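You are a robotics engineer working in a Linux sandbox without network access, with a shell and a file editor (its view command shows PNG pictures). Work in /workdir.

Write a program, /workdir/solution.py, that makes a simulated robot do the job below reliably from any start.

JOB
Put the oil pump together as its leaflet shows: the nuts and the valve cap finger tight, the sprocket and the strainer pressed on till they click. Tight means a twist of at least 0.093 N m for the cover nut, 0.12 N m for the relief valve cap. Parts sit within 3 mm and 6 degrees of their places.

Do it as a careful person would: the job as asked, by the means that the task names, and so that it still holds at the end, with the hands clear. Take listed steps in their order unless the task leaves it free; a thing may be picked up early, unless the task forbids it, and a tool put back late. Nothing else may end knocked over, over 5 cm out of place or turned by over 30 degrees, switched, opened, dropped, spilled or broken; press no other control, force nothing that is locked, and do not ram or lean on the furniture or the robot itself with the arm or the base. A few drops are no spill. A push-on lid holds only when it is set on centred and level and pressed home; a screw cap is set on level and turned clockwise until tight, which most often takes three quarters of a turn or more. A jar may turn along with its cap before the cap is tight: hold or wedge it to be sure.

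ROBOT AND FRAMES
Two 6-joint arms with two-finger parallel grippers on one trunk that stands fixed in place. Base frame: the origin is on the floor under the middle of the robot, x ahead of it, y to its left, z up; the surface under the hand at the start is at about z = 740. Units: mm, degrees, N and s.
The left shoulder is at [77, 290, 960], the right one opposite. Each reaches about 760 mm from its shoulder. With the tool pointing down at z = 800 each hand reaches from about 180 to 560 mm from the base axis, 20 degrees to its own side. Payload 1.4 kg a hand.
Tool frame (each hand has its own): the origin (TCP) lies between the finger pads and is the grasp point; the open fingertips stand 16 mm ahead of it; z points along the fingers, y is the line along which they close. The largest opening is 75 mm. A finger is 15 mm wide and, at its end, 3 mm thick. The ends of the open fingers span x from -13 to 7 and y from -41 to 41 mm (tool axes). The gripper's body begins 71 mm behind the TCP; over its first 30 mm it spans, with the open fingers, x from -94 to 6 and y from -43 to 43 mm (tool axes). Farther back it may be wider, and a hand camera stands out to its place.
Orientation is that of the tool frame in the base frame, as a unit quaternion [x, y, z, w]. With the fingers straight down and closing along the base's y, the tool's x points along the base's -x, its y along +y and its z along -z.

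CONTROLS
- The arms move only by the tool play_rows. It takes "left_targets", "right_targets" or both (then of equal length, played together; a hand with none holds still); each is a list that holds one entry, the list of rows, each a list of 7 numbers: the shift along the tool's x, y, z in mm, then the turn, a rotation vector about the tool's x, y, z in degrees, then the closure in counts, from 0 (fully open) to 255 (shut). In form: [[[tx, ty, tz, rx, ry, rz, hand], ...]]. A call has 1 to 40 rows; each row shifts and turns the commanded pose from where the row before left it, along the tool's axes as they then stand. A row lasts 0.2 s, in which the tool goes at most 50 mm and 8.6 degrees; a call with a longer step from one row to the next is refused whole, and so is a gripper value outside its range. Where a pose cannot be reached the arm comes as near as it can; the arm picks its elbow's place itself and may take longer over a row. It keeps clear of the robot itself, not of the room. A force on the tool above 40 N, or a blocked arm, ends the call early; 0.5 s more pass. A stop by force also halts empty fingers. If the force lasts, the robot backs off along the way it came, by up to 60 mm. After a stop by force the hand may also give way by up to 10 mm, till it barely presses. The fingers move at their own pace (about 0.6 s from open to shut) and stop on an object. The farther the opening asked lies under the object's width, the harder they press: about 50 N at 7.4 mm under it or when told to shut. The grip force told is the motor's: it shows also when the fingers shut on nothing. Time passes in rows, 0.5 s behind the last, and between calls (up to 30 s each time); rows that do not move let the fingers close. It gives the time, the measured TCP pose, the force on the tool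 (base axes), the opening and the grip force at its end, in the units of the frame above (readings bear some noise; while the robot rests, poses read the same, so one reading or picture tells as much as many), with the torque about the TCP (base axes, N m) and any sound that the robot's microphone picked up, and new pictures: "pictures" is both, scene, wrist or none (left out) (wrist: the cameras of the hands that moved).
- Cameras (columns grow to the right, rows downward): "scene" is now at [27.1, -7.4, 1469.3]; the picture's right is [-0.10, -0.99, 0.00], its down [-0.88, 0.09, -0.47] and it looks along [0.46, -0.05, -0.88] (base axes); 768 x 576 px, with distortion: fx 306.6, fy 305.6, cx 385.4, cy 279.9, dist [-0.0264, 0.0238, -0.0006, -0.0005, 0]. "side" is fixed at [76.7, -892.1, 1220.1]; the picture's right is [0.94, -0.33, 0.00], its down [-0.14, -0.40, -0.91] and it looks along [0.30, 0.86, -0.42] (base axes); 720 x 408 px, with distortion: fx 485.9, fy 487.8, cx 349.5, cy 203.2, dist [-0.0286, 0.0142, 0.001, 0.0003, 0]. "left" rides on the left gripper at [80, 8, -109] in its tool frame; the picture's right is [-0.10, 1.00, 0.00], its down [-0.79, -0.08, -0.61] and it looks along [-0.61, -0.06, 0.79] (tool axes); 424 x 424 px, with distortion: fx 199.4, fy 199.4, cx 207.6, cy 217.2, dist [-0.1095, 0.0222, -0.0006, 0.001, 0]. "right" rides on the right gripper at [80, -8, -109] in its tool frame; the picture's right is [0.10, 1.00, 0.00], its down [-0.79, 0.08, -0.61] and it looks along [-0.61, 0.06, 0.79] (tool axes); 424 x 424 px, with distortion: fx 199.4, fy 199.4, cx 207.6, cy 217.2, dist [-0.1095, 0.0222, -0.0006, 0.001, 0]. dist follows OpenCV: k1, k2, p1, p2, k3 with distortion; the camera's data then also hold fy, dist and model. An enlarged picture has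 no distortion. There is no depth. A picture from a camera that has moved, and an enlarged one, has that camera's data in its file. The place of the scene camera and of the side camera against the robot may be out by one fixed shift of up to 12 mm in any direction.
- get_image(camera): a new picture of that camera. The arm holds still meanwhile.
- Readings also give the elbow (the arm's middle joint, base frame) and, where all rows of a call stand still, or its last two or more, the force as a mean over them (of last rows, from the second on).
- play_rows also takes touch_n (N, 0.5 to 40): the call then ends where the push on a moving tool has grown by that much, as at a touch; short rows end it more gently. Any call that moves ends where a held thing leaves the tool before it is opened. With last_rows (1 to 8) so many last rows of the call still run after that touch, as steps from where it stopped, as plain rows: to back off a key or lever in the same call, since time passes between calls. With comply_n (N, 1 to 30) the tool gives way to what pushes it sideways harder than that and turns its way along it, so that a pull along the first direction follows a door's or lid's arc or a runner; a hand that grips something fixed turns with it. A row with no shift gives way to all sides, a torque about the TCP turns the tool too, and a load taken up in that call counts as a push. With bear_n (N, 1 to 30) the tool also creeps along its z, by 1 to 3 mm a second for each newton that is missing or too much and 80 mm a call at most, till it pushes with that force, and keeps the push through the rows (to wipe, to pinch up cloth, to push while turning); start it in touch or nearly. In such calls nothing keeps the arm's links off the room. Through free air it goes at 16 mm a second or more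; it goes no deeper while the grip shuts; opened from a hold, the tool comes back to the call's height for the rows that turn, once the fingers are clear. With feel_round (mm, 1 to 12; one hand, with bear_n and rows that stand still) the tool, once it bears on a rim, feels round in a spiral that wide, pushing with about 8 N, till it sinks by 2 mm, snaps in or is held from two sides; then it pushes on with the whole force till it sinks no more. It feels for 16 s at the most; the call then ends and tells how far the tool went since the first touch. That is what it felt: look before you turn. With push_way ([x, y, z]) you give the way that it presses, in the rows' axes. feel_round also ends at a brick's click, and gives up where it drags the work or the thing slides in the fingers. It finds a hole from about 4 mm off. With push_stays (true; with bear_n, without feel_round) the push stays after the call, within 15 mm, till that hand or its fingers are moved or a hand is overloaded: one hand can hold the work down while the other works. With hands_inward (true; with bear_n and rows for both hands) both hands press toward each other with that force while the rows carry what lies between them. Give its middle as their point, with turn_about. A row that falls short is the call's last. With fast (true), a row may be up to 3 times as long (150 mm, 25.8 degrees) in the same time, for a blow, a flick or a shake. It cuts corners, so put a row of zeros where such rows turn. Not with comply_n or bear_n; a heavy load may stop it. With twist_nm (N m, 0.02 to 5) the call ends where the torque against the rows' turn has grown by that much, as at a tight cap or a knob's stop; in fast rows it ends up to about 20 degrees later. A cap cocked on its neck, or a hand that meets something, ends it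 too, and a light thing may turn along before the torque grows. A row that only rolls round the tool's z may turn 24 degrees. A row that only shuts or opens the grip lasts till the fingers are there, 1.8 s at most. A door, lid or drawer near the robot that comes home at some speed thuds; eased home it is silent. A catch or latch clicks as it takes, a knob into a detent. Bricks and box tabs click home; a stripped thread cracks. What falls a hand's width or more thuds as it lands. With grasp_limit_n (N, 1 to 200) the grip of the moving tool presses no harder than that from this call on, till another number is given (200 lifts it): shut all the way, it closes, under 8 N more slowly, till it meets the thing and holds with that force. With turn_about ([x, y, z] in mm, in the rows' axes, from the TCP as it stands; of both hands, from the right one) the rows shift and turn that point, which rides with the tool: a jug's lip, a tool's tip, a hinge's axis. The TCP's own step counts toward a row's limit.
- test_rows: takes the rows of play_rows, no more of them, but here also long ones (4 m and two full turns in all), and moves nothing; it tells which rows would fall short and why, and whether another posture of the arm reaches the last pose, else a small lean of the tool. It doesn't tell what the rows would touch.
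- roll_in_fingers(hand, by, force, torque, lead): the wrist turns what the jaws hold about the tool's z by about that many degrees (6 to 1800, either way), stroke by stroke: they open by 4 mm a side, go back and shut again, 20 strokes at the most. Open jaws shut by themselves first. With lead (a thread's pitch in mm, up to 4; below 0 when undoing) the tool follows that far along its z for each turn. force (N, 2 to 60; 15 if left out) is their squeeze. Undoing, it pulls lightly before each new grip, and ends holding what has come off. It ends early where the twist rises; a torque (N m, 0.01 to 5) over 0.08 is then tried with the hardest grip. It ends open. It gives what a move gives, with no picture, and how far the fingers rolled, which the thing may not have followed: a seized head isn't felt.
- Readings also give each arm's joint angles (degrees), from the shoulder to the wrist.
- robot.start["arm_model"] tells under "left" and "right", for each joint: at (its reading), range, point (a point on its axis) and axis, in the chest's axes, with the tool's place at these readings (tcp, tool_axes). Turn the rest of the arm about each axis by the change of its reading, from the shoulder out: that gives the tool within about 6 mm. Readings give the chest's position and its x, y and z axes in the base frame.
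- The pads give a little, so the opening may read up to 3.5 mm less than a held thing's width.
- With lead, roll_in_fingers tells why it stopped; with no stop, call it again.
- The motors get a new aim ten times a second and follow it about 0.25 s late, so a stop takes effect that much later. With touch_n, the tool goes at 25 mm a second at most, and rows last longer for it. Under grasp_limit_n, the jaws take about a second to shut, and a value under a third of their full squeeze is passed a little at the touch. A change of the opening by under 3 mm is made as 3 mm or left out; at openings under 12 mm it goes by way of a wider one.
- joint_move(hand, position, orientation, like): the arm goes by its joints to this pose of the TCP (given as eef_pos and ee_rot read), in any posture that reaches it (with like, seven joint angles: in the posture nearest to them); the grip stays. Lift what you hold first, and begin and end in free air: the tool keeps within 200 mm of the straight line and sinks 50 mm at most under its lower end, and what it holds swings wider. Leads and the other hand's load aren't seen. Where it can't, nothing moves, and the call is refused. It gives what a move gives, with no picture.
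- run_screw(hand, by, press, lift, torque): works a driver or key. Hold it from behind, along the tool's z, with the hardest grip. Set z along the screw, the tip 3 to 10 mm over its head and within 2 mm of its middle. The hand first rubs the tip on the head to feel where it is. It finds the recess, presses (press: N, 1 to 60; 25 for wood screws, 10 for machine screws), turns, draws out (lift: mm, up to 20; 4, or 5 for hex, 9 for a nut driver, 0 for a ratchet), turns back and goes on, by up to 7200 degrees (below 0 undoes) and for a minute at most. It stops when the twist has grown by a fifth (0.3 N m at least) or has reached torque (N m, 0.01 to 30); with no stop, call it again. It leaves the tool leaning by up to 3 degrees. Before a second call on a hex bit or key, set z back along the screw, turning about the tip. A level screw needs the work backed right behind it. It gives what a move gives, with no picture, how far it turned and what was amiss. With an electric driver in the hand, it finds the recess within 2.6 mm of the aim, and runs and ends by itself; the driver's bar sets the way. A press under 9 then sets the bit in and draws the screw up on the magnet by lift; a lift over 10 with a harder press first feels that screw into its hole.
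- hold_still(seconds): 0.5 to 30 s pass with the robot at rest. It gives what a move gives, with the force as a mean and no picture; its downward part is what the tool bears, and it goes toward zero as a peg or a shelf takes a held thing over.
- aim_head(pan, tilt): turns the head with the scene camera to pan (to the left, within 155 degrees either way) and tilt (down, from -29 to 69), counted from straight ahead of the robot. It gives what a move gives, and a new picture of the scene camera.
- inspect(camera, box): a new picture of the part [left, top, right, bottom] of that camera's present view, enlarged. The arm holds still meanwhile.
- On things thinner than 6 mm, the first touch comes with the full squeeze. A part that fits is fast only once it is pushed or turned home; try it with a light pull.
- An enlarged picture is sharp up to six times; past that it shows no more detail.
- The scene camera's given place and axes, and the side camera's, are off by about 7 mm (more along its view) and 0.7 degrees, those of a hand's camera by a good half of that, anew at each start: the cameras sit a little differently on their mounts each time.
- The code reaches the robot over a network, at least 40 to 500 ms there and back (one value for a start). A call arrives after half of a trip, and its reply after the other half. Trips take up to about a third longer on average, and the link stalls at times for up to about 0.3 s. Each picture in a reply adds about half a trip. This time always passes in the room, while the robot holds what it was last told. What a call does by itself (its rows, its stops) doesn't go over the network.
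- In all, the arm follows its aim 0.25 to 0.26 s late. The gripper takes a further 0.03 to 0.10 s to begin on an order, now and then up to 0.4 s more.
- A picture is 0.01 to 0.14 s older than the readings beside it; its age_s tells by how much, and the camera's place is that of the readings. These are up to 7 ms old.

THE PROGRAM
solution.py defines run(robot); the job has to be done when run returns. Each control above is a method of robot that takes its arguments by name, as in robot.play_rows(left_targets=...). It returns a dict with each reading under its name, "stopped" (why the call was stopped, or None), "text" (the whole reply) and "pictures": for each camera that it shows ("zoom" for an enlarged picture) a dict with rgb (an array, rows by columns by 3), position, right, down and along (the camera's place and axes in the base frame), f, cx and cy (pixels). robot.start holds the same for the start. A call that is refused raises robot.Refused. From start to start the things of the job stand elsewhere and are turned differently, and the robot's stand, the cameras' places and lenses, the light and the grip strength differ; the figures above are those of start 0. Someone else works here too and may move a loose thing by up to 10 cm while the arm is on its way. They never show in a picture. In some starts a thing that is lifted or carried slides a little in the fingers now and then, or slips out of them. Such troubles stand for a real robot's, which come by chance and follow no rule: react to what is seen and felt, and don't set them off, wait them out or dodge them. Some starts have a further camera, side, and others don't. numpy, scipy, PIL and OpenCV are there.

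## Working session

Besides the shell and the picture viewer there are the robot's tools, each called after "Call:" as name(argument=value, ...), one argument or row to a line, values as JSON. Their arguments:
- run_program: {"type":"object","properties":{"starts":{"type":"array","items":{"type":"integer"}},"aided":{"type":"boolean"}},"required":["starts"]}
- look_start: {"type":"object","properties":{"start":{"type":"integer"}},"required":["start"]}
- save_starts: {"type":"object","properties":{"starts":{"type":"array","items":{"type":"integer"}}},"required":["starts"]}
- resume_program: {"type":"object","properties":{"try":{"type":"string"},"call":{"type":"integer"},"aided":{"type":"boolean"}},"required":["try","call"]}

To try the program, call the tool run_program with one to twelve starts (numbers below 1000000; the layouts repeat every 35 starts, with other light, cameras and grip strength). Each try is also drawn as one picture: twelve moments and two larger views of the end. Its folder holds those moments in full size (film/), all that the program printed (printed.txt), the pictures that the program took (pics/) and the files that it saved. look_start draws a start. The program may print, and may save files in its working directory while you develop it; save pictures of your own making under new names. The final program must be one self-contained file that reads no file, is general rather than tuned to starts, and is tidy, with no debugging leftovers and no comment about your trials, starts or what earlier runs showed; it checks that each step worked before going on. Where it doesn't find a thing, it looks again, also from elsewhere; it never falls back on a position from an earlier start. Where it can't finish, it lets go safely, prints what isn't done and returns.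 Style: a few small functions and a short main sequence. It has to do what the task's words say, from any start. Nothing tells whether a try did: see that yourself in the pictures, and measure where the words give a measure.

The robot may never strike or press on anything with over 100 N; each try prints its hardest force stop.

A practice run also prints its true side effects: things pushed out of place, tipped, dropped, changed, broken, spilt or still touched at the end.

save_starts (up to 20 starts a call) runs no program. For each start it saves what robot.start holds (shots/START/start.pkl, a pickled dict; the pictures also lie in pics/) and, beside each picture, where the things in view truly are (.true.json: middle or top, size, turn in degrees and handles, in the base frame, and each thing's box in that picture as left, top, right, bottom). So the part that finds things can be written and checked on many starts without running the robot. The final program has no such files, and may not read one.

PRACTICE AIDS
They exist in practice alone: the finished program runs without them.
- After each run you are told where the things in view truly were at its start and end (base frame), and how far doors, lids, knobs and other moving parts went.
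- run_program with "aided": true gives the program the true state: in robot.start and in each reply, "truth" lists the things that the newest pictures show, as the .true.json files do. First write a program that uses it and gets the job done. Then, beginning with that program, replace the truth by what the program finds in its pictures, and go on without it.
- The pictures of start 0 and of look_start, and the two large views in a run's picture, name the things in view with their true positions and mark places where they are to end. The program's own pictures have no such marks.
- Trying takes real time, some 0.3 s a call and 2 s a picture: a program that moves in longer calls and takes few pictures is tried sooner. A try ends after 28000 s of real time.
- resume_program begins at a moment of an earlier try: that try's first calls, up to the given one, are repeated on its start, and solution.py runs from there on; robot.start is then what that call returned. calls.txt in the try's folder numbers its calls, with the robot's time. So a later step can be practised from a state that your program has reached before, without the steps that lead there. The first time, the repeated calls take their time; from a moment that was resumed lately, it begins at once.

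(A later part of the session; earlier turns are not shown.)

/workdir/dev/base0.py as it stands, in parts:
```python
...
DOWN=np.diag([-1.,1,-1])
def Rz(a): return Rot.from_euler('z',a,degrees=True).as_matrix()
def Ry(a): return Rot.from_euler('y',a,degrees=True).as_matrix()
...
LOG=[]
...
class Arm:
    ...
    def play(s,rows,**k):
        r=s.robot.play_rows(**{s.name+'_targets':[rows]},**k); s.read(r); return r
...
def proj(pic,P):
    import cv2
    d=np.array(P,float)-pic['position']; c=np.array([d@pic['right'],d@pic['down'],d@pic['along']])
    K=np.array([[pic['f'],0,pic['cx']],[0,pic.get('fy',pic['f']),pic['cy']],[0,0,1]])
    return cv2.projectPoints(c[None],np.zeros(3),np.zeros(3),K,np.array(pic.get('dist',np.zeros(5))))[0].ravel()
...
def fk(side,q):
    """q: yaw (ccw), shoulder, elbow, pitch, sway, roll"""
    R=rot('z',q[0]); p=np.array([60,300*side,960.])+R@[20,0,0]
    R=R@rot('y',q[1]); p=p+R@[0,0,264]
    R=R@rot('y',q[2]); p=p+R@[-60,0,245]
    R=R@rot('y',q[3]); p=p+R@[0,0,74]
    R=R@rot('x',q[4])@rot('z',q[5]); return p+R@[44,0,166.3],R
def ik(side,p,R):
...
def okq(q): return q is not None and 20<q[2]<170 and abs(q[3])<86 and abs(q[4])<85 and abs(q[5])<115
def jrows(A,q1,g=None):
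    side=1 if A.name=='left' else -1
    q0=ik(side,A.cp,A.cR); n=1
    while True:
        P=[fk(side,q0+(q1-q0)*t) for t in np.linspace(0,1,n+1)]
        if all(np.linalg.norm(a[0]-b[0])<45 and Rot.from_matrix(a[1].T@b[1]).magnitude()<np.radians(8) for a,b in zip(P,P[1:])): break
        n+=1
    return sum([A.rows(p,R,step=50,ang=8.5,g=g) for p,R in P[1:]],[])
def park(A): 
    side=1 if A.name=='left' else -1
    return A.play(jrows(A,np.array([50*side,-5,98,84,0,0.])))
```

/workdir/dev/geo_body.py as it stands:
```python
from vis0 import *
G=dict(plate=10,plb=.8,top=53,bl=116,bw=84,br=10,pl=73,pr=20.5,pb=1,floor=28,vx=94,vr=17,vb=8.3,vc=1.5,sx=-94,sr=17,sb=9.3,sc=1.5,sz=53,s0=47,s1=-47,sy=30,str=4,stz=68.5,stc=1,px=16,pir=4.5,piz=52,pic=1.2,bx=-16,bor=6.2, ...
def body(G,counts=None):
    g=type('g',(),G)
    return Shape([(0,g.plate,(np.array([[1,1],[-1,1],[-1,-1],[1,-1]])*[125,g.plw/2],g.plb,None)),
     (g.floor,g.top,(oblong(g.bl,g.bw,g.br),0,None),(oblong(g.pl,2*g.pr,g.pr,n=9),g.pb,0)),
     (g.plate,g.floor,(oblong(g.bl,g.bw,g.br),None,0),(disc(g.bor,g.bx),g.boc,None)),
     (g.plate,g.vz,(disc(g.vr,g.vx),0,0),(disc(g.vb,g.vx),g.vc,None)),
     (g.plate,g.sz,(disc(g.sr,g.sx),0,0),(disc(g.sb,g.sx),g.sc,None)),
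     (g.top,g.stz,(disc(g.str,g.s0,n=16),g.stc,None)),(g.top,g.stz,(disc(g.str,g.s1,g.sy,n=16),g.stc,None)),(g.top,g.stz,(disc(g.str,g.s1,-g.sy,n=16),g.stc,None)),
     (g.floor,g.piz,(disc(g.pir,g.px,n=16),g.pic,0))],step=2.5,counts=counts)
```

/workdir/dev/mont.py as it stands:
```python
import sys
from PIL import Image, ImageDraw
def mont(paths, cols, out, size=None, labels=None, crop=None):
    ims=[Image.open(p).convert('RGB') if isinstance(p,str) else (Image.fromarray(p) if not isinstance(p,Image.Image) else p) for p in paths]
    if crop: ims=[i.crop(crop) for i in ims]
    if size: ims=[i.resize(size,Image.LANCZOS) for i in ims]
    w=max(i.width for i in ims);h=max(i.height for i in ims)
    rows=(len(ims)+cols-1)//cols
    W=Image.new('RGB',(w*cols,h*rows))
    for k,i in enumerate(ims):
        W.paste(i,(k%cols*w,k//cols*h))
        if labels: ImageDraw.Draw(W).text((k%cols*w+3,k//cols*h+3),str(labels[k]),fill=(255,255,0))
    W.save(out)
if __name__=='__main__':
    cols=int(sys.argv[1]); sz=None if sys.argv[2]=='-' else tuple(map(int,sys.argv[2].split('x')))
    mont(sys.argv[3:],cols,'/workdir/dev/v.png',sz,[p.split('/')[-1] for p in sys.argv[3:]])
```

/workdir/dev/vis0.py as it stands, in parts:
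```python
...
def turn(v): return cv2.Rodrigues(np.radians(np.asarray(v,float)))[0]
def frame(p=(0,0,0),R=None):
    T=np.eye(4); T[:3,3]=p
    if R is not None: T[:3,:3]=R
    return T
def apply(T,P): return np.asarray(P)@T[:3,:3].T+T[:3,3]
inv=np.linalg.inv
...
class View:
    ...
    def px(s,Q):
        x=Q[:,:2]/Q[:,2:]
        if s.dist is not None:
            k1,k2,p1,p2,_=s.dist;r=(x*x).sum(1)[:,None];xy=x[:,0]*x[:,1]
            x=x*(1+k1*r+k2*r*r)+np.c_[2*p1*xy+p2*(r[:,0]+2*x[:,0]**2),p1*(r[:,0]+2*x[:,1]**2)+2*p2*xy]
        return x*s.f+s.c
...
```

```bash
cd /workdir/dev; export OPENBLAS_NUM_THREADS=1; sed -i 's/^G=dict.*/G=dict(plate=11.2,plb=0,top=51,bl=116,bw=84,br=10,pl=73,pr=20.5,pb=0,floor=26.3,vx=94,vr=16.9,vb=8.2,vc=1.55,sx=-92,sr=16.9,sb=9.2,sc=1.55,sz=52,s0=47,s1=-46,sy=30,str=3.9,stz=68.2,stc=.8,px=16,pir=4.7,piz=51.3,pic=.8,bx=-16,bor=6,boc=1.6,vz=72,plw=119.7)/; s/\[125,g.plw/[124.85,g.plw/' geo_body.py; python3 cal1.py | tail -3; cat > cal3.py <<'E'
import pickle
from vis0 import *
from base0 import ik,fk,rot
from scipy.optimize import least_squares
np.set_printoptions(suppress=True,linewidth=220,precision=2)
out=pickle.load(open('cal1.pkl','rb'))
def log(T): return np.r_[T[:3,3],Rot.from_matrix(T[:3,:3]).as_rotvec(degrees=True)]
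def FK(side,q): return frame(*fk(side,q))
def jac(side,q,pt):
    T=FK(side,q);p=apply(T,pt)
    return np.stack([(apply(FK(side,q+e*.01),pt)-p)*100*57.3 for e in np.eye(6)],1)
data={}
for o in out:
    if o['hand']=='scene' or o['sc']<.45: continue
    h=o['hand'];side=1 if h=='left' else -1;w=o['w']
    Tt=frame(w[h+'_eef_pos'],Rot.from_quat(w[h+'_ee_rot']).as_matrix());Tc=View(o['pic']).T
    data.setdefault((o['s'],h),[]).append([side,Tt,Tc,o['TB']@inv(o['T']),o['TB'],w])
for key,D in data.items():
    M=[inv(d[1])@d[2] for d in D];M0=frame(np.mean([m[:3,3] for m in M],0),Rot.from_matrix([m[:3,:3] for m in M]).mean().as_matrix())
    if key[0]==0: print(M0.round(4).tolist())
    for d in D:
        Tt=d[2]@inv(M0);q=ik(d[0],Tt[:3,3],Tt[:3,:3]);d.append(q)
        c=np.cumsum(np.radians(q[1:4]))
        tau=-jac(d[0],q,[-44,0,-120])[2]/1000*10*1.0
        tau[1]+=10*(1.5*.13*np.sin(c[0])+1.2*(.264*np.sin(c[0])+.13*np.sin(c[1]-.24)));tau[2]+=10*1.2*.13*np.sin(c[1]-.24)
        d.append(tau); d.append(M0)
        d.append(np.sign(ik(d[0],*d[5]['cmd'])-q))
pickle.dump(data,open('cal3.pkl','wb'))
if __name__=='__main__':
  for mode in('off','off+flex','off+flex+play'):
    print(mode)
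    for key,D in data.items():
        def res(x):
            o=[]
            for side,Tt,Tc,Te,TB,w,q,tau,M0,sg in D:
                T=FK(side,q+x[:6]+('flex' in mode)*x[15:21]*tau+('play' in mode)*x[21:27]*np.tanh(tau/.1))@M0@frame(x[6:9],turn(x[9:12]))
                Te=TB@frame([x[12],x[13],0],turn([0,0,x[14]]))@inv(TB)@Te
                e=log(inv(T@inv(M0))@Te@inv(M0));o+=list(e/[1,1,1,.3,.3,.3])
            return np.r_[o,x[:6]/5,x[6:9]/3,x[9:12]/.5,x[12:15]/.4,x[15:]/3]
        s=least_squares(res,np.zeros(27));r=res(s.x)[:-27].reshape(-1,6)*[1,1,1,.3,.3,.3]
        print(key,len(D),'rms',r.std(0),'off',s.x[:6].round(1),'mount',s.x[6:12].round(1),s.x[15:21].round(1) if 'flex' in mode else '',s.x[21:].round(1) if 'play' in mode else '')
E
python3 cal3.py
```

```text
8 [0.65 0.59 0.64 0.6  0.63 0.66 0.68 0.59 0.61 0.68 0.64 0.66 0.65 0.63 0.53 0.67 0.64 0.62 0.7  0.7  0.74 0.51 0.69 0.69 0.7  0.69 0.72 0.61 0.37]
13 [0.73 0.7  0.63 0.67 0.7  0.69 0.66 0.62 0.66 0.66 0.66 0.66 0.66 0.43 0.68 0.67 0.66 0.6  0.68 0.29 0.68 0.72 0.6  0.71 0.7  0.73 0.68 0.63 0.74]
19 [0.72 0.69 0.68 0.72 0.76 0.72 0.67 0.7  0.71 0.68 0.65 0.69 0.76 0.75 0.78 0.7  0.72 0.68 0.75 0.66 0.68 0.68 0.68 0.7  0.68 0.7  0.63 0.69 0.62]
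[[-0.0988, -0.7875, -0.6084, 80.5043], [0.9951, -0.0786, -0.0598, 8.1216], [-0.0007, -0.6113, 0.7914, -110.2433], [0.0, 0.0, 0.0, 1.0]]
[[0.0963, -0.7867, -0.6098, 80.1233], [0.9954, 0.0759, 0.0592, -7.9232], [-0.0003, -0.6127, 0.7903, -108.8489], [0.0, 0.0, 0.0, 1.0]]
off
(0, 'left') 14 rms [1.91 1.15 1.03 0.25 0.2  0.16] off [ 0.4  2.6 -3.3  3.5 -1.3  2.6] mount [-1.5  2.2  1.1  0.  -0.   0.1]  
(0, 'right') 14 rms [0.98 0.7  0.81 0.12 0.26 0.18] off [ 1.1 -1.2  1.8 -2.3  1.7 -0.8] mount [-0.9 -0.8 -2.9 -0.2  0.2  0.2]  
(8, 'left') 14 rms [0.75 0.67 0.51 0.11 0.13 0.18] off [ 0.1  0.3  0.4 -0.1 -0.   1.5] mount [-0.8  2.9  4.2 -0.4  0.   0.1]  
(8, 'right') 13 rms [0.82 0.98 0.73 0.26 0.17 0.25] off [ 0.5  0.4 -0.5 -0.7  0.3 -6.4] mount [ 1.5 -4.  -8.9 -0.3 -0.2 -0.4]  
(13, 'left') 13 rms [1.2  0.82 0.54 0.11 0.16 0.13] off [-0.5  0.8 -1.1  1.5 -3.9 -1.5] mount [-3.  -2.7 -5.7  0.1 -0.2  0. ]  
(13, 'right') 13 rms [0.76 1.05 0.67 0.14 0.2  0.15] off [-0.3  1.4 -0.3  0.8  2.1  1.3] mount [ 2.8  7.1  2.8 -0.   0.3  0. ]  
(19, 'left') 14 rms [1.15 0.82 0.69 0.15 0.12 0.2 ] off [-1.1 -1.2  2.1 -2.4 -2.  -1.4] mount [-1.1 -1.7 -3.1 -0.1  0.1  0.1]  
(19, 'right') 14 rms [1.1  1.69 1.5  0.19 0.11 0.21] off [ 1.2 -1.8  2.9 -3.1  2.1  3.7] mount [ 0.4  0.7 -5.7  0.4 -0.2 -0.1]  
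off+flex
(0, 'left') 14 rms [1.47 0.76 0.91 0.28 0.23 0.14] off [ 0.4  4.1 -3.9  3.6 -1.1  2.4] mount [-1.5  1.6  1.7 -0.   0.1  0.2] [-0.  -0.1  0.   1.  -2.1  0. ] 
(0, 'right') 14 rms [0.73 0.65 0.54 0.14 0.23 0.18] off [ 1.1 -2.5  2.5 -2.4  1.7 -0.9] mount [-0.9 -0.9 -2.7 -0.1  0.2  0.2] [ 0.   0.1 -0.1 -0.2  1.   0. ] 
(8, 'left') 14 rms [0.67 0.65 0.49 0.08 0.12 0.18] off [ 0.1  0.1 -1.  -0.1 -0.   1.5] mount [-0.7  2.7  4.5 -0.4  0.   0.1] [ 0.   0.   0.3  0.2 -0.3  0. ] 
(8, 'right') 13 rms [0.83 0.78 0.63 0.26 0.17 0.23] off [ 0.6  0.9 -1.8 -0.6  0.3 -6.3] mount [ 1.1 -4.7 -8.2 -0.3 -0.4 -0.4] [ 0.  -0.1  0.2  0.7 -0.2  0. ] 
(13, 'left') 13 rms [0.94 0.51 0.36 0.08 0.24 0.13] off [-0.5  1.1 -2.5  1.7 -3.8 -1.5] mount [-2.9 -3.2 -5.2  0.1 -0.2  0.1] [-0.  -0.   0.3  0.6 -0.8  0. ] 
(13, 'right') 13 rms [0.77 1.   0.69 0.16 0.14 0.15] off [-0.3  1.3 -0.3  1.   2.1  1.3] mount [ 2.7  6.3  3.9 -0.   0.3  0. ] [-0.   0.  -0.1  0.9  1.   0. ] 
(19, 'left') 14 rms [0.96 0.72 0.46 0.14 0.13 0.2 ] off [-1.  -2.5  0.8 -2.4 -1.9 -1.3] mount [-1.1 -2.4 -2.3 -0.1  0.1  0.1] [0.  0.1 0.3 0.2 0.8 0. ] 
(19, 'right') 14 rms [1.12 1.32 0.53 0.21 0.2  0.2 ] off [ 1.2 -4.2  1.8 -3.   2.1  3.7] mount [ 0.4 -0.3 -4.1  0.4 -0.2 -0.1] [-0.   0.2  0.3  0.1  1.6  0. ] 
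off+flex+play
(0, 'left') 14 rms [1.47 0.78 0.91 0.28 0.23 0.14] off [ 0.4  3.  -2.9  3.7 -1.1  2.4] mount [-1.5  1.6  1.7 -0.   0.1  0.2] [ 0.  -0.1  0.   1.  -2.2 -0. ] [ 0.   1.1 -1.1 -0.   0.   0. ]
(0, 'right') 14 rms [0.73 0.65 0.53 0.14 0.22 0.18] off [ 1.1 -1.9  2.1 -2.4  1.7 -0.9] mount [-0.9 -1.  -2.7 -0.1  0.2  0.2] [ 0.   0.1 -0.2 -0.3 -0.5 -0. ] [-0.  -0.7  0.8  0.1  0.2  0. ]
(8, 'left') 14 rms [0.7  0.62 0.48 0.08 0.12 0.18] off [ 0.1  0.1 -0.5 -0.1 -0.   1.5] mount [-0.7  2.8  4.4 -0.4  0.   0.1] [-0.   0.   0.2 -0.1 -0.1  0. ] [ 0.   0.  -0.2  0.1 -0.   0. ]
(8, 'right') 13 rms [0.85 0.78 0.63 0.25 0.17 0.23] off [ 0.6  0.7 -1.4 -0.6  0.3 -6.3] mount [ 1.1 -4.6 -8.2 -0.3 -0.4 -0.4] [-0.  -0.1  0.3  0.1 -0.3  0. ] [-0.   0.3 -0.5  0.2  0.   0. ]
(13, 'left') 13 rms [0.99 0.42 0.34 0.1  0.21 0.12] off [-0.5  0.9 -2.   1.6 -3.8 -1.4] mount [-2.9 -3.1 -5.3  0.1 -0.2  0.1] [ 0.  -0.   0.4  0.2  0.7 -0. ] [ 0.   0.3 -0.7  0.1 -0.2  0. ]
(13, 'right') 13 rms [0.79 0.96 0.69 0.16 0.14 0.15] off [-0.3  1.  -0.2  1.1  2.1  1.3] mount [ 2.7  6.2  4.  -0.   0.3  0. ] [-0.   0.  -0.1 -0.2  0.1 -0. ] [ 0.   0.4 -0.1  0.2  0.1  0. ]
(19, 'left') 14 rms [0.92 0.74 0.45 0.12 0.14 0.2 ] off [-1.  -1.8  0.9 -2.4 -1.9 -1.3] mount [-1.1 -2.3 -2.3 -0.1  0.1  0.1] [ 0.   0.1  0.3 -0.1  0.5  0. ] [ 0.  -0.6  0.3  0.1  0.1  0. ]
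(19, 'right') 14 rms [1.12 1.32 0.51 0.22 0.2  0.2 ] off [ 1.2 -3.1  1.5 -3.   2.1  3.7] mount [ 0.4 -0.3 -4.1  0.4 -0.2 -0.1] [ 0.   0.2  0.3 -0.4  0.4  0. ] [ 0.  -1.1  0.5  0.1  0.2  0. ]
```

```bash
cd /workdir; cat dev/base0.py > solution.py; cat >> solution.py <<'E'
def run(robot):
    L=Arm(robot,'left'); R=Arm(robot,'right')
    log('start',robot.start)
    park(L); park(R)
    r=log('scene',robot.aim_head(pan=0,tilt=60))
    pic=r['pictures']['scene']
    TT=r['truth']
    def zoom(tag,cam,pic,P,w,h=None):
        u,v=proj(pic,P); h=h or w
        return log(tag,robot.inspect(camera=cam,box=[u-w/2,v-h/2,u+w/2,v+h/2]))
    def go(A,q,**k):
        rows=jrows(A,q)
        if len(rows)>38: rows0,rows=rows[:20],rows[20:]; A.play(rows0)
        return A.play(rows+[[0]*7],**k)
    rng=np.random.default_rng(1)
    first=abs(TT[0]['centre'][0]-402)<2
    if first:
      for ax,g in((1,0),(0,0),(0,255)):
        best=None
        for k in range(3000):
            p=np.array([rng.uniform(250,450),rng.uniform(0,250),rng.uniform(950,1150)]); d=pic['position']-p; d/=np.linalg.norm(d)
            z=rng.normal(size=3); z-=d*(d@z); z/=np.linalg.norm(z)
            d=d*(rng.choice([-1,1]) if ax else 1)
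            Rm=np.c_[np.cross(d,z),d,z] if ax else np.c_[d,np.cross(z,d),z]
            q=ik(1,p,Rm)
            if okq(q) and z[2]<.3 and (best is None or abs(q[3:]).max()<abs(best[0][3:]).max()): best=q,p,Rm
        L.g=g
        r=log('fpose',go(L,best[0])); zoom('fside','scene',pic,L.p-L.R@[20,0,30],128,96); zoom('fside2','scene',pic,L.p-L.R@[20,0,90],300,225)
      L.g=0; park(L)
    for A,side in ((L,1),(R,-1)):
        for t in TT:
            if 'size' not in t or t['name'] in('oil pump body','oil pump leaflet'): continue
            B=np.array(t['centre'])
            if B[1]*side<0 or (not first and not t['tilt'] and 'gear' not in t['name']): continue
            n=0;last=None
            for k in range(3000):
                yaw=rng.uniform(-150,150); Rm=Rz(yaw)@Ry(-rng.uniform(-25,40))@DOWN
                ax=Rm@[-.5,0,.86]; dist=max(200,max(t['size'])*1.3)
                cam=B-ax*dist; p=cam-Rm@[80,0,-109]
                if p[2]<850: p=p-ax*(850-p[2])/-ax[2]; cam=p+Rm@[80,0,-109]
                q=ik(side,p,Rm)
                if not okq(q) or (p+Rm@[-94,0,-100])[0]>640 or min(p[0],cam[0])<190 or (last is not None and last@ax>.9): continue
                go(A,ik(side,[330,250*side,950],DOWN))
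                r=go(A,q,pictures='wrist'); r['thing']=t; log('w',r); last=ax
                zoom('wz',A.name,r['pictures'][A.name],B,max(70,max(t['size'])*1.7*200/np.linalg.norm(cam-B)))
                n+=1
                if n==(3 if first else 2): break
        go(A,ik(side,[330,250*side,950],DOWN)); park(A)
    pickle.dump(LOG,open('log.pkl','wb'))
E
```

```text
(no output)
```

Call:
run_program(
  starts=[8,9,12],
  aided=true,
)

```text
start 8: the program crashed; ended at 15 s after 9 calls; force stops 0; side effects: none; picture: runs/006_start8/film.png
truly, at the start (base frame, mm): oil pump body middle [402.0, 15.0, 776.0], turned -159.0 degrees; drive gear middle [255.0, 308.0, 782.0], turned -55.0 degrees; idler gear middle [335.0, 221.0, 753.0], turned 18.0 degrees; pump cover middle [215.0, 196.0, 755.0], turned 176.0 degrees; relief plunger middle [315.0, -332.0, 748.0], turned -92.0 degrees; relief spring middle [289.0, -199.0, 754.0], turned -145.0 degrees; cover nut middle [227.0, -92.0, 746.0], turned -60.0 degrees; cover nut middle [566.0, -65.0, 746.0], turned 155.0 degrees; cover nut middle [349.0, -192.0, 746.0], turned -25.0 degrees; drive sprocket middle [396.0, 404.0, 750.0], turned 29.0 degrees; relief valve cap middle [222.0, -372.0, 749.0], turned -174.0 degrees; pickup strainer middle [424.0, -166.0, 757.0], turned 63.0 degrees; valve board middle [383.0, -359.0, 752.0], turned -81.0 degrees; gear board middle [424.0, 256.0, 749.0], turned -88.0 degrees
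truly, at the end (base frame, mm): oil pump body middle [402.0, 15.0, 776.0], turned -159.0 degrees; drive gear middle [255.0, 308.0, 782.0], turned -55.0 degrees; idler gear middle [335.0, 221.0, 753.0], turned 18.0 degrees; pump cover middle [215.0, 196.0, 755.0], turned 176.0 degrees; relief plunger middle [315.0, -332.0, 748.0], turned -92.0 degrees; relief spring middle [289.0, -199.0, 754.0], turned -145.0 degrees; cover nut middle [227.0, -92.0, 746.0], turned -60.0 degrees; cover nut middle [566.0, -65.0, 746.0], turned 155.0 degrees; cover nut middle [349.0, -192.0, 746.0], turned -25.0 degrees; drive sprocket middle [396.0, 404.0, 750.0], turned 29.0 degrees; relief valve cap middle [222.0, -372.0, 749.0], turned -174.0 degrees; pickup strainer middle [424.0, -166.0, 757.0], turned 63.0 degrees; gear board middle [424.0, 256.0, 749.0], turned -88.0 degrees; valve board middle [383.0, -359.0, 752.0], turned -81.0 degrees
Traceback (most recent call last):
  File "solution.py", line 92, in run
    r=log('fpose',go(L,best[0])); zoom('fside','scene',pic,L.p-L.R@[20,0,30],128,96); zoom('fside2','scene',pic,L.p-L.R@[20,0,90],300,225)
                                                                                      ~~~~^^^^^^^^^^^^^^^^^^^^^^^^^^^^^^^^^^^^^^^^^^^^^^^^
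  File "solution.py", line 74, in zoom
    return log(tag,robot.inspect(camera=cam,box=[u-w/2,v-h/2,u+w/2,v+h/2]))
                   ~~~~~~~~~~~~~^^^^^^^^^^^^^^^^^^^^^^^^^^^^^^^^^^^^^^^^^^
Refused: -15.796957874977409 is not a number from 0 to 768

start 9: the program ran to its end; ended at 80 s after 37 calls; force stops 0; side effects: none; picture: runs/006_start9/film.png
truly, at the start (base frame, mm): oil pump body middle [384.0, -52.0, 776.0], turned 174.0 degrees; drive gear middle [371.0, 319.0, 790.0], turned -81.0 degrees; idler gear middle [507.0, 299.0, 753.0], turned 106.0 degrees; pump cover middle [235.0, 158.0, 755.0], turned 93.0 degrees; relief plunger middle [417.0, -164.0, 751.0], turned 86.0 degrees; relief spring middle [230.0, -293.0, 754.0], turned -15.0 degrees; cover nut middle [432.0, -453.0, 746.0], turned -92.0 degrees; cover nut middle [351.0, -279.0, 746.0], turned 50.0 degrees; cover nut middle [309.0, -470.0, 746.0], turned 64.0 degrees; drive sprocket middle [531.0, 75.0, 750.0], turned 12.0 degrees; relief valve cap middle [557.0, -273.0, 753.0], turned -100.0 degrees; pickup strainer middle [237.0, -467.0, 757.0], turned -132.0 degrees; valve board middle [498.0, -306.0, 752.0], turned -97.0 degrees; gear board middle [382.0, 249.0, 749.0], turned -81.0 degrees; oil pump leaflet middle [711.0, -178.0, 873.0], turned -94.0 degrees
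truly, at the end (base frame, mm): oil pump body middle [384.0, -52.0, 776.0], turned 174.0 degrees; drive gear middle [371.0, 319.0, 790.0], turned -81.0 degrees; idler gear middle [507.0, 299.0, 753.0], turned 106.0 degrees; pump cover middle [235.0, 158.0, 755.0], turned 93.0 degrees; relief plunger middle [417.0, -164.0, 751.0], turned 86.0 degrees; relief spring middle [230.0, -293.0, 754.0], turned -15.0 degrees; cover nut middle [432.0, -453.0, 746.0], turned -92.0 degrees; cover nut middle [351.0, -279.0, 746.0], turned 50.0 degrees; cover nut middle [309.0, -470.0, 746.0], turned 64.0 degrees; drive sprocket middle [531.0, 75.0, 750.0], turned 12.0 degrees; relief valve cap middle [557.0, -273.0, 753.0], turned -100.0 degrees; pickup strainer middle [237.0, -467.0, 757.0], turned -132.0 degrees; gear board middle [382.0, 249.0, 749.0], turned -81.0 degrees; valve board middle [498.0, -306.0, 752.0], turned -97.0 degrees

start 12: the program ran to its end; ended at 240 s after 116 calls; force stops 0; side effects: none; picture: runs/006_start12/film.png
truly, at the start (base frame, mm): oil pump body middle [401.0, -53.0, 776.0], turned 89.0 degrees; drive gear middle [528.0, 256.0, 759.0], turned -92.0 degrees; idler gear middle [570.0, -45.0, 753.0], turned 94.0 degrees; pump cover middle [426.0, 213.0, 755.0], turned 131.0 degrees; relief plunger middle [673.0, -451.0, 751.0], turned -92.0 degrees; relief spring middle [442.0, -360.0, 754.0], turned 81.0 degrees; cover nut middle [355.0, -362.0, 746.0], turned -58.0 degrees; cover nut middle [462.0, -456.0, 746.0], turned 35.0 degrees; cover nut middle [478.0, -247.0, 746.0], turned 162.0 degrees; drive sprocket middle [591.0, 371.0, 750.0], turned -3.0 degrees; relief valve cap middle [400.0, -394.0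, 749.0], turned 84.0 degrees; pickup strainer middle [689.0, -110.0, 757.0], turned 28.0 degrees; valve board middle [577.0, -370.0, 752.0], turned -90.0 degrees; gear board middle [653.0, 181.0, 749.0], turned -81.0 degrees; brake pad box right front ear middle [-24.0, -667.0, 741.0], turned to -0.0 degrees (shut 90.0, open 0.0)
truly, at the end (base frame, mm): oil pump body middle [401.0, -53.0, 776.0], turned 89.0 degrees; drive gear middle [528.0, 256.0, 759.0], turned -92.0 degrees; idler gear middle [570.0, -45.0, 753.0], turned 94.0 degrees; pump cover middle [426.0, 213.0, 755.0], turned 131.0 degrees; relief plunger middle [673.0, -451.0, 751.0], turned -92.0 degrees; relief spring middle [442.0, -360.0, 754.0], turned 81.0 degrees; cover nut middle [355.0, -362.0, 746.0], turned -58.0 degrees; cover nut middle [462.0, -456.0, 746.0], turned 35.0 degrees; cover nut middle [478.0, -247.0, 746.0], turned 162.0 degrees; drive sprocket middle [591.0, 371.0, 750.0], turned -3.0 degrees; relief valve cap middle [400.0, -394.0, 749.0], turned 84.0 degrees; pickup strainer middle [689.0, -110.0, 757.0], turned 28.0 degrees; brake pad box right front ear middle [-24.0, -667.0, 741.0], turned to -0.0 degrees (shut 90.0, open 0.0)
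truly, parts that move: brake pad box right front ear turns from 90 (shut) to 0 (open) degrees: -0 at the start, -0 to -0 on the way, -0 at the end; brake pad box inner wall turns from 90 (shut) to 0 (open) degrees: 0 at the start, 0 to 0 on the way, 0 at the end
```

```bash
cd /workdir/dev; python3 - <<'E'
import pickle,numpy as np
from mont import mont
from vis0 import *
Lg=pickle.load(open('../runs/006_start12/log.pkl','rb'))
ims=[]
for i,(t,r) in enumerate(Lg):
    if t=='fpose':
        T=frame(r['left_eef_pos'],Rot.from_quat(r['left_ee_rot']).as_matrix())
        for j in (1,2):
            v=View(Lg[i+j][1]['pictures']['zoom']); C=inv(v.T)@T
            ax=0 if len(ims)<2 else 1
            # orthographic resample in the tool plane through the TCP
            sc=5 if j==1 else 2
            a,b=np.meshgrid((np.arange(560)-(380 if ax==0 else 280))/sc,(np.arange(560)-400)/sc)
            P=np.zeros((a.size,3));P[:,ax]=a.ravel();P[:,2]=b.ravel()
            if ax==0: P[:,1]=-37.5*np.sign(inv(C)[1,3])
            m=v.px(apply(C,P)).reshape(560,560,2).astype(np.float32)
            im=cv2.remap((255*(v.rgb/255.)**.55).astype(np.uint8),m,None,cv2.INTER_LINEAR)
            g=10 if j==1 else 50
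            for x in range(-200,200,g):
                for y in range(-200,100,g):
                    cv2.circle(im,(int(x*sc+(380 if ax==0 else 280)),int(y*sc+400)),3 if x==y==0 else 1,(0,255,0),-1)
            ims.append(im); print(inv(C)[:3,3].round())
mont(ims[0::2]+ims[1::2],3,'v.png')
E
```

```text
[   2. -422.   -1.]
[   2. -422.   -1.]
[623.  -2.  -3.]
[623.  -2.  -3.]
[593.  -2.   1.]
[593.  -2.   1.]
```

View /workdir/dev/v.png

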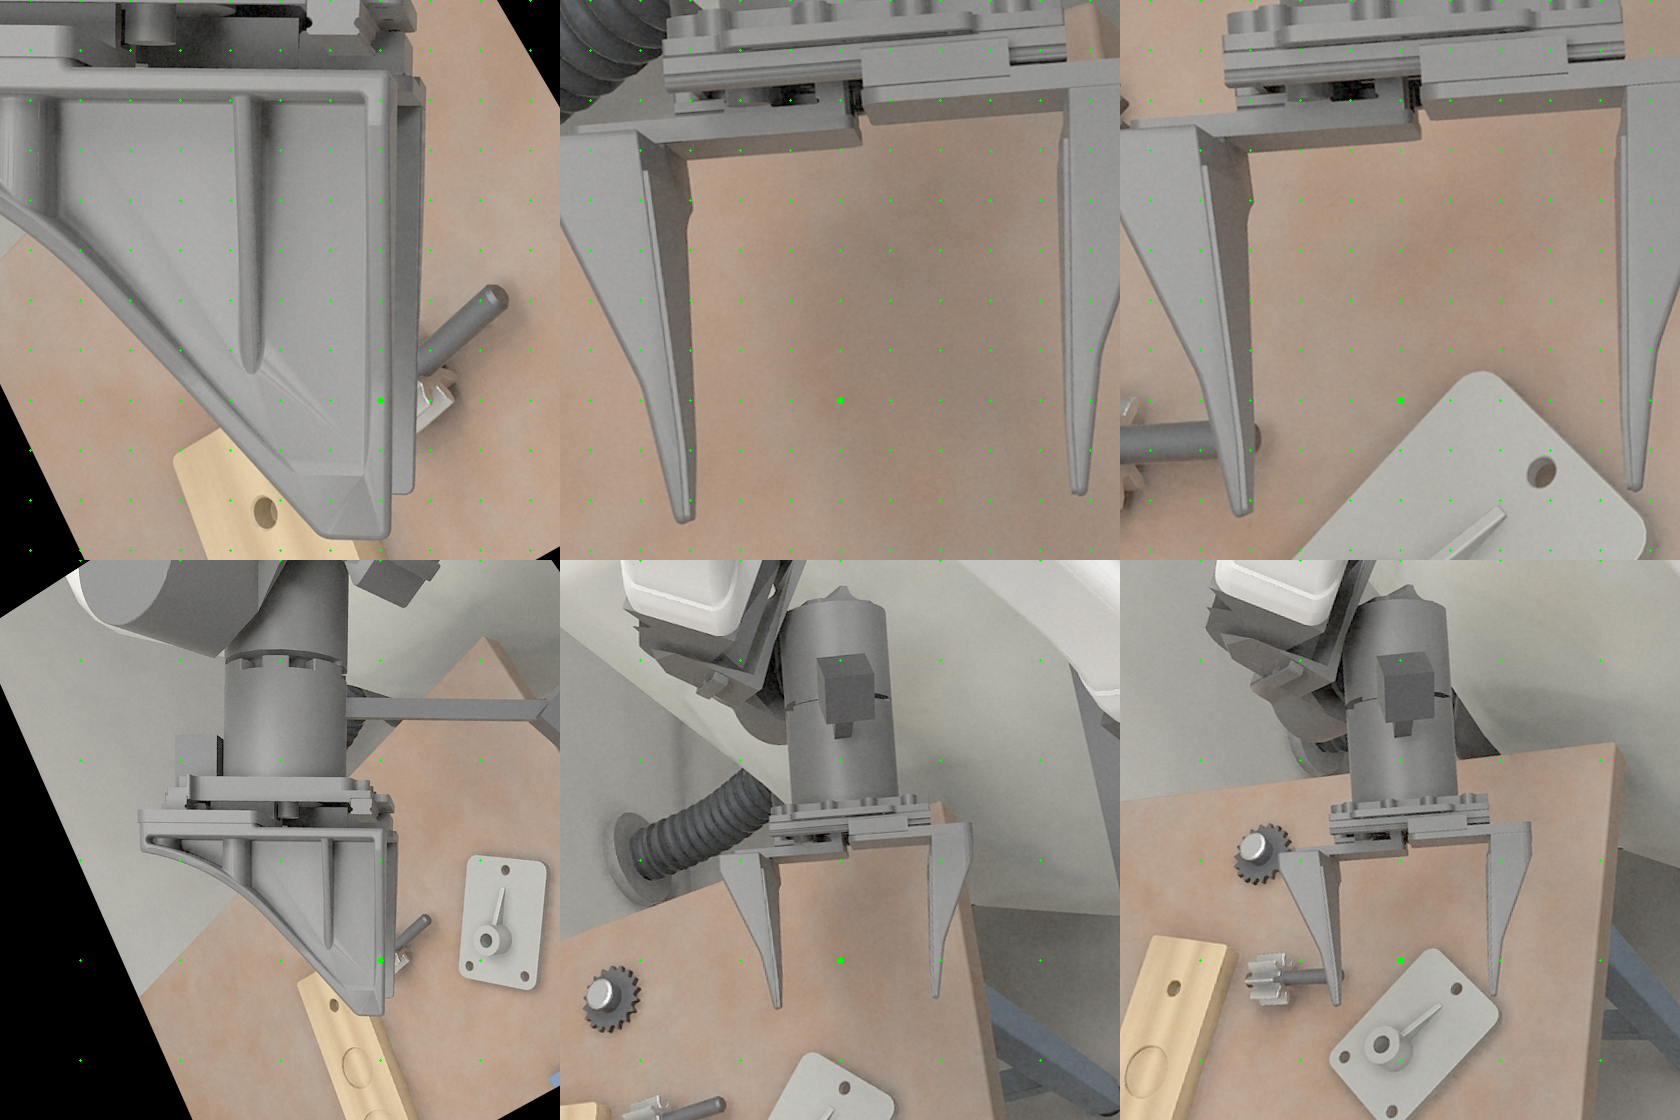

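```bash
cd /workdir/dev; python3 - <<'E'
import pickle,numpy as np
from mont import mont
ims=[];lab=[]
for s in (12,9):
  Lg=pickle.load(open(f'../runs/006_start{s}/log.pkl','rb'))
  for i,(t,r) in enumerate(Lg):
    if t=='w':
        n=r['thing']['name']
        if (s==12 and n in('drive gear','pump cover','drive sprocket','pickup strainer','relief valve cap')) or (s==9 and n in('relief valve cap','pickup strainer')):
            ims.append((255*(Lg[i+1][1]['pictures']['zoom']['rgb']/255.)**.7).astype(np.uint8));lab.append(f'{s}:{i} {n}')
print(lab)
mont(ims[:20],5,'v.png',(380,380),lab)
E
```

```text
['12:11 drive gear', '12:13 drive gear', '12:15 drive gear', '12:17 pump cover', '12:19 pump cover', '12:21 pump cover', '12:23 drive sprocket', '12:25 drive sprocket', '12:27 drive sprocket', '12:65 relief valve cap', '12:67 relief valve cap', '12:69 relief valve cap', '12:71 pickup strainer', '12:73 pickup strainer', '12:75 pickup strainer', '9:14 relief valve cap', '9:16 relief valve cap', '9:18 pickup strainer', '9:20 pickup strainer']
```

View /workdir/dev/v.png

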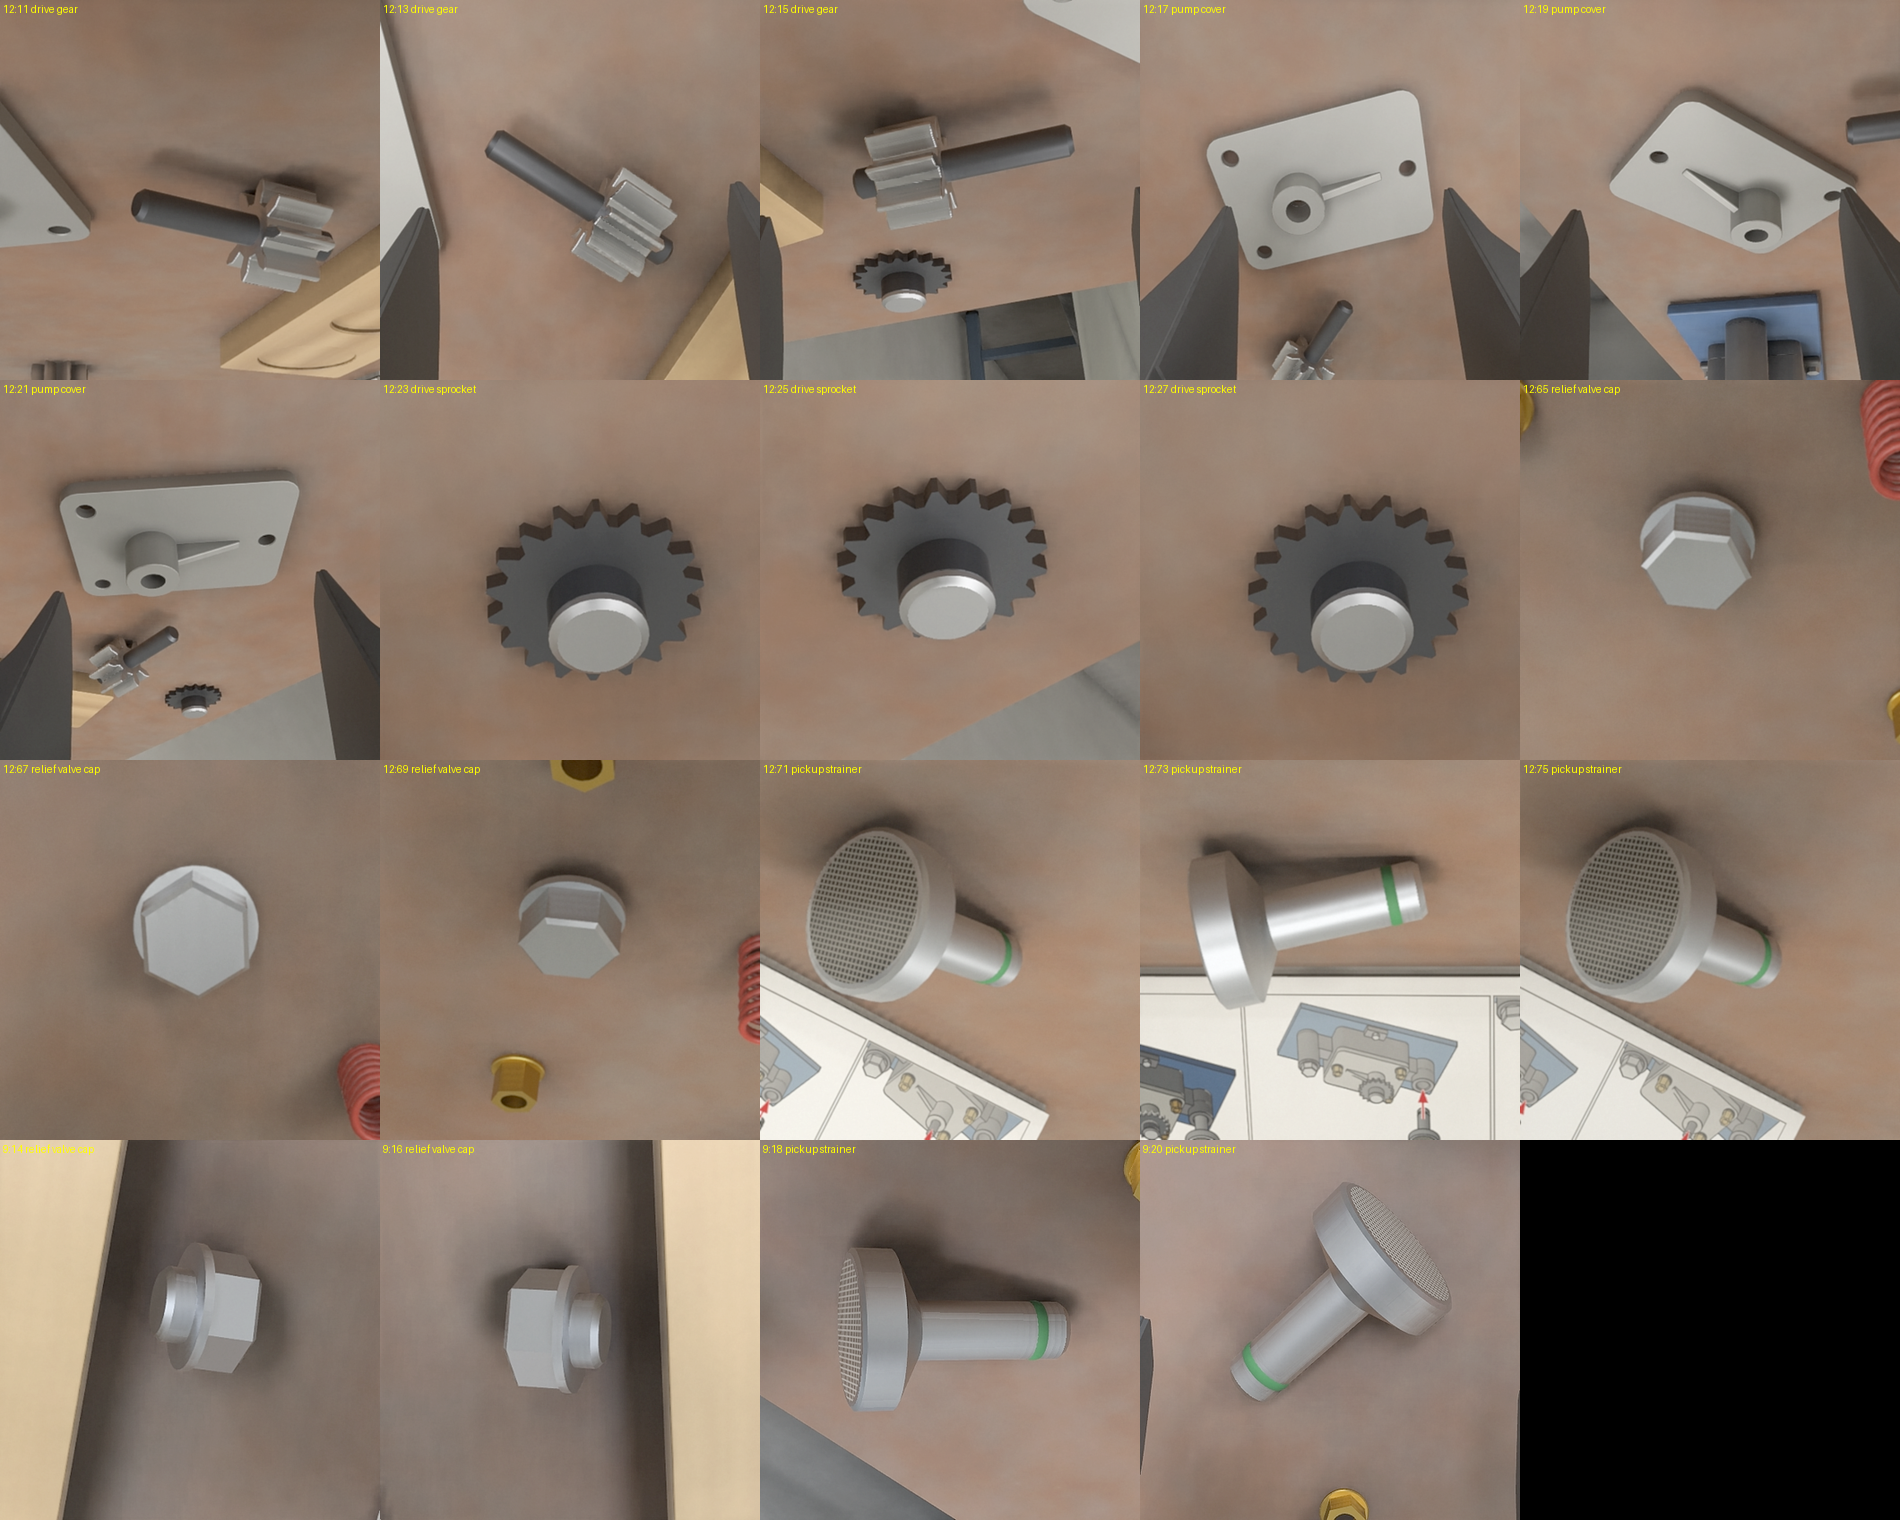

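```bash
cd /workdir/dev; python3 - <<'E'
import pickle,numpy as np
from vis0 import *
np.set_printoptions(suppress=True,linewidth=200,precision=2)
data=pickle.load(open('cal3.pkl','rb'))
for key in [(0,'left'),(8,'right')]:
    print(key,np.array([(inv(d[1])@d[2])[:3,3] for d in data[key]]).T)
for s in range(0,35,6):
    st=pickle.load(open(f'../shots/{s}/start.pkl','rb'))
    print(s,[ (inv(frame(st[h+'_eef_pos'],Rot.from_quat(st[h+'_ee_rot']).as_matrix()))@View(st['pictures'][h]).T)[:3,3] for h in('left','right')], st['pictures']['left']['dist'],st['pictures']['left']['cx'])
# platform and car by triangulation
def ray(pic,uv):
    v=View(pic);x=cv2.undistortPoints(np.array([[uv]],float),np.array([[v.f[0],0,v.c[0]],[0,v.f[1],v.c[1]],[0,0,1]]),v.dist).ravel()
    return v.T[:3,3],v.T[:3,:3]@[*x,1]
def atz(pic,uv,z):
    p,d=ray(pic,uv);return p+d*(z-p[2])/d[2]
st=pickle.load(open('../shots/0/start.pkl','rb'))['pictures']
def tri(a,b):
    t=np.linalg.lstsq(np.c_[a[1],-b[1]],b[0]-a[0],rcond=None)[0];return a[0]+t[0]*a[1],b[0]+t[1]*b[1]
print(tri(ray(st['scene'],(640,483)),ray(st['side'],(74,372))))
for z in (850,860,870):
    print(z,atz(st['side'],(296,345),z),atz(st['side'],(74,372),z),atz(st['scene'],(84,569),z),atz(st['scene'],(380,360),z),atz(st['scene'],(375,490),z))
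E
python3 -c "
from mont import *
mont(['../runs/005_start%d/pics/003_scene.png'%s for s in (0,13)],2,'v.png')"; ls ../runs/005_start0/pics | head -14
```

```text
(0, 'left') [[  80.04   81.08   80.21   80.55   80.32   80.11   79.8    80.45   81.51   80.85   79.76   80.6    80.07   81.71]
 [   8.72    7.4     6.57    8.39    8.36    6.83    9.13    8.53   10.02    7.54    9.1     8.62    8.24    6.26]
 [-110.33 -110.51 -109.63 -110.63 -110.43 -110.41 -110.24 -110.14 -109.75 -110.36 -109.94 -110.39 -110.45 -110.18]]
(8, 'right') [[  80.95   80.79   80.2    80.38   80.31   80.49   80.48   80.69   80.38   80.06   80.48   80.45   80.23]
 [  -8.38   -7.99   -7.68   -7.72   -7.59   -7.39   -7.37   -8.26   -7.39   -8.4    -8.19   -7.77   -7.89]
 [-108.93 -109.   -108.67 -108.91 -109.02 -108.65 -108.84 -108.91 -108.63 -108.92 -108.58 -108.61 -108.69]]
0 [array([  80.62,    8.92, -110.33]), array([  79.87,   -8.04, -108.82])] [-0.11  0.02 -0.    0.    0.  ] 207.6
6 [array([  81.22,    7.74, -109.99]), array([  79.77,   -8.22, -108.71])] [-0.11  0.02 -0.    0.    0.  ] 207.6
12 [array([  80.5 ,    8.78, -109.82]), array([  80.57,   -8.36, -108.68])] [-0.11  0.02 -0.    0.    0.  ] 207.6
18 [array([  81.42,    7.  , -110.04]), array([  80.01,   -7.84, -108.68])] [-0.11  0.02 -0.    0.    0.  ] 207.6
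24 [array([  79.7 ,    8.72, -109.98]), array([  80.34,   -7.79, -108.82])] [-0.11  0.02 -0.    0.    0.  ] 207.6
30 [array([  81.09,    6.74, -109.74]), array([  79.97,   -7.5 , -108.56])] [-0.11  0.02 -0.    0.    0.  ] 207.6
(array([ -80.15, -432.69,  845.71]), array([ -71.58, -431.7 ,  843.56]))
850 [ 159.25 -474.62  850.  ] [ -69.05 -439.57  850.  ] [-90.68 457.23 850.  ] [171.67 -11.21 850.  ] [-45.79  17.5  850.  ]
860 [ 157.02 -485.9   860.  ] [ -65.11 -451.8   860.  ] [-88.78 449.73 860.  ] [169.34 -11.14 860.  ] [-44.61  17.1  860.  ]
870 [ 154.79 -497.18  870.  ] [ -61.17 -464.03  870.  ] [-86.88 442.22 870.  ] [167.   -11.08 870.  ] [-43.44  16.69 870.  ]
000_left.json
000_left.png
000_right.json
000_right.png
000_scene.json
000_scene.png
000_side.json
000_side.png
004_scene.json
004_scene.png
005_zoom.json
005_zoom.png
006_zoom.json
006_zoom.pngTraceback (most recent call last):
  File "<string>", line 3, in <module>
    mont(['../runs/005_start%d/pics/003_scene.png'%s for s in (0,13)],2,'v.png')
    ~~~~^^^^^^^^^^^^^^^^^^^^^^^^^^^^^^^^^^^^^^^^^^^^^^^^^^^^^^^^^^^^^^^^^^^^^^^^
  File "/workdir/dev/mont.py", line 4, in mont
    ims=[Image.open(p).convert('RGB') if isinstance(p,str) else (Image.fromarray(p) if not isinstance(p,Image.Image) else p) for p in paths]
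         ~~~~~~~~~~^^^
    fp = builtins.open(filename, "rb")
FileNotFoundError: [Errno 2] No such file or directory: '../runs/005_start0/pics/003_scene.png'
```

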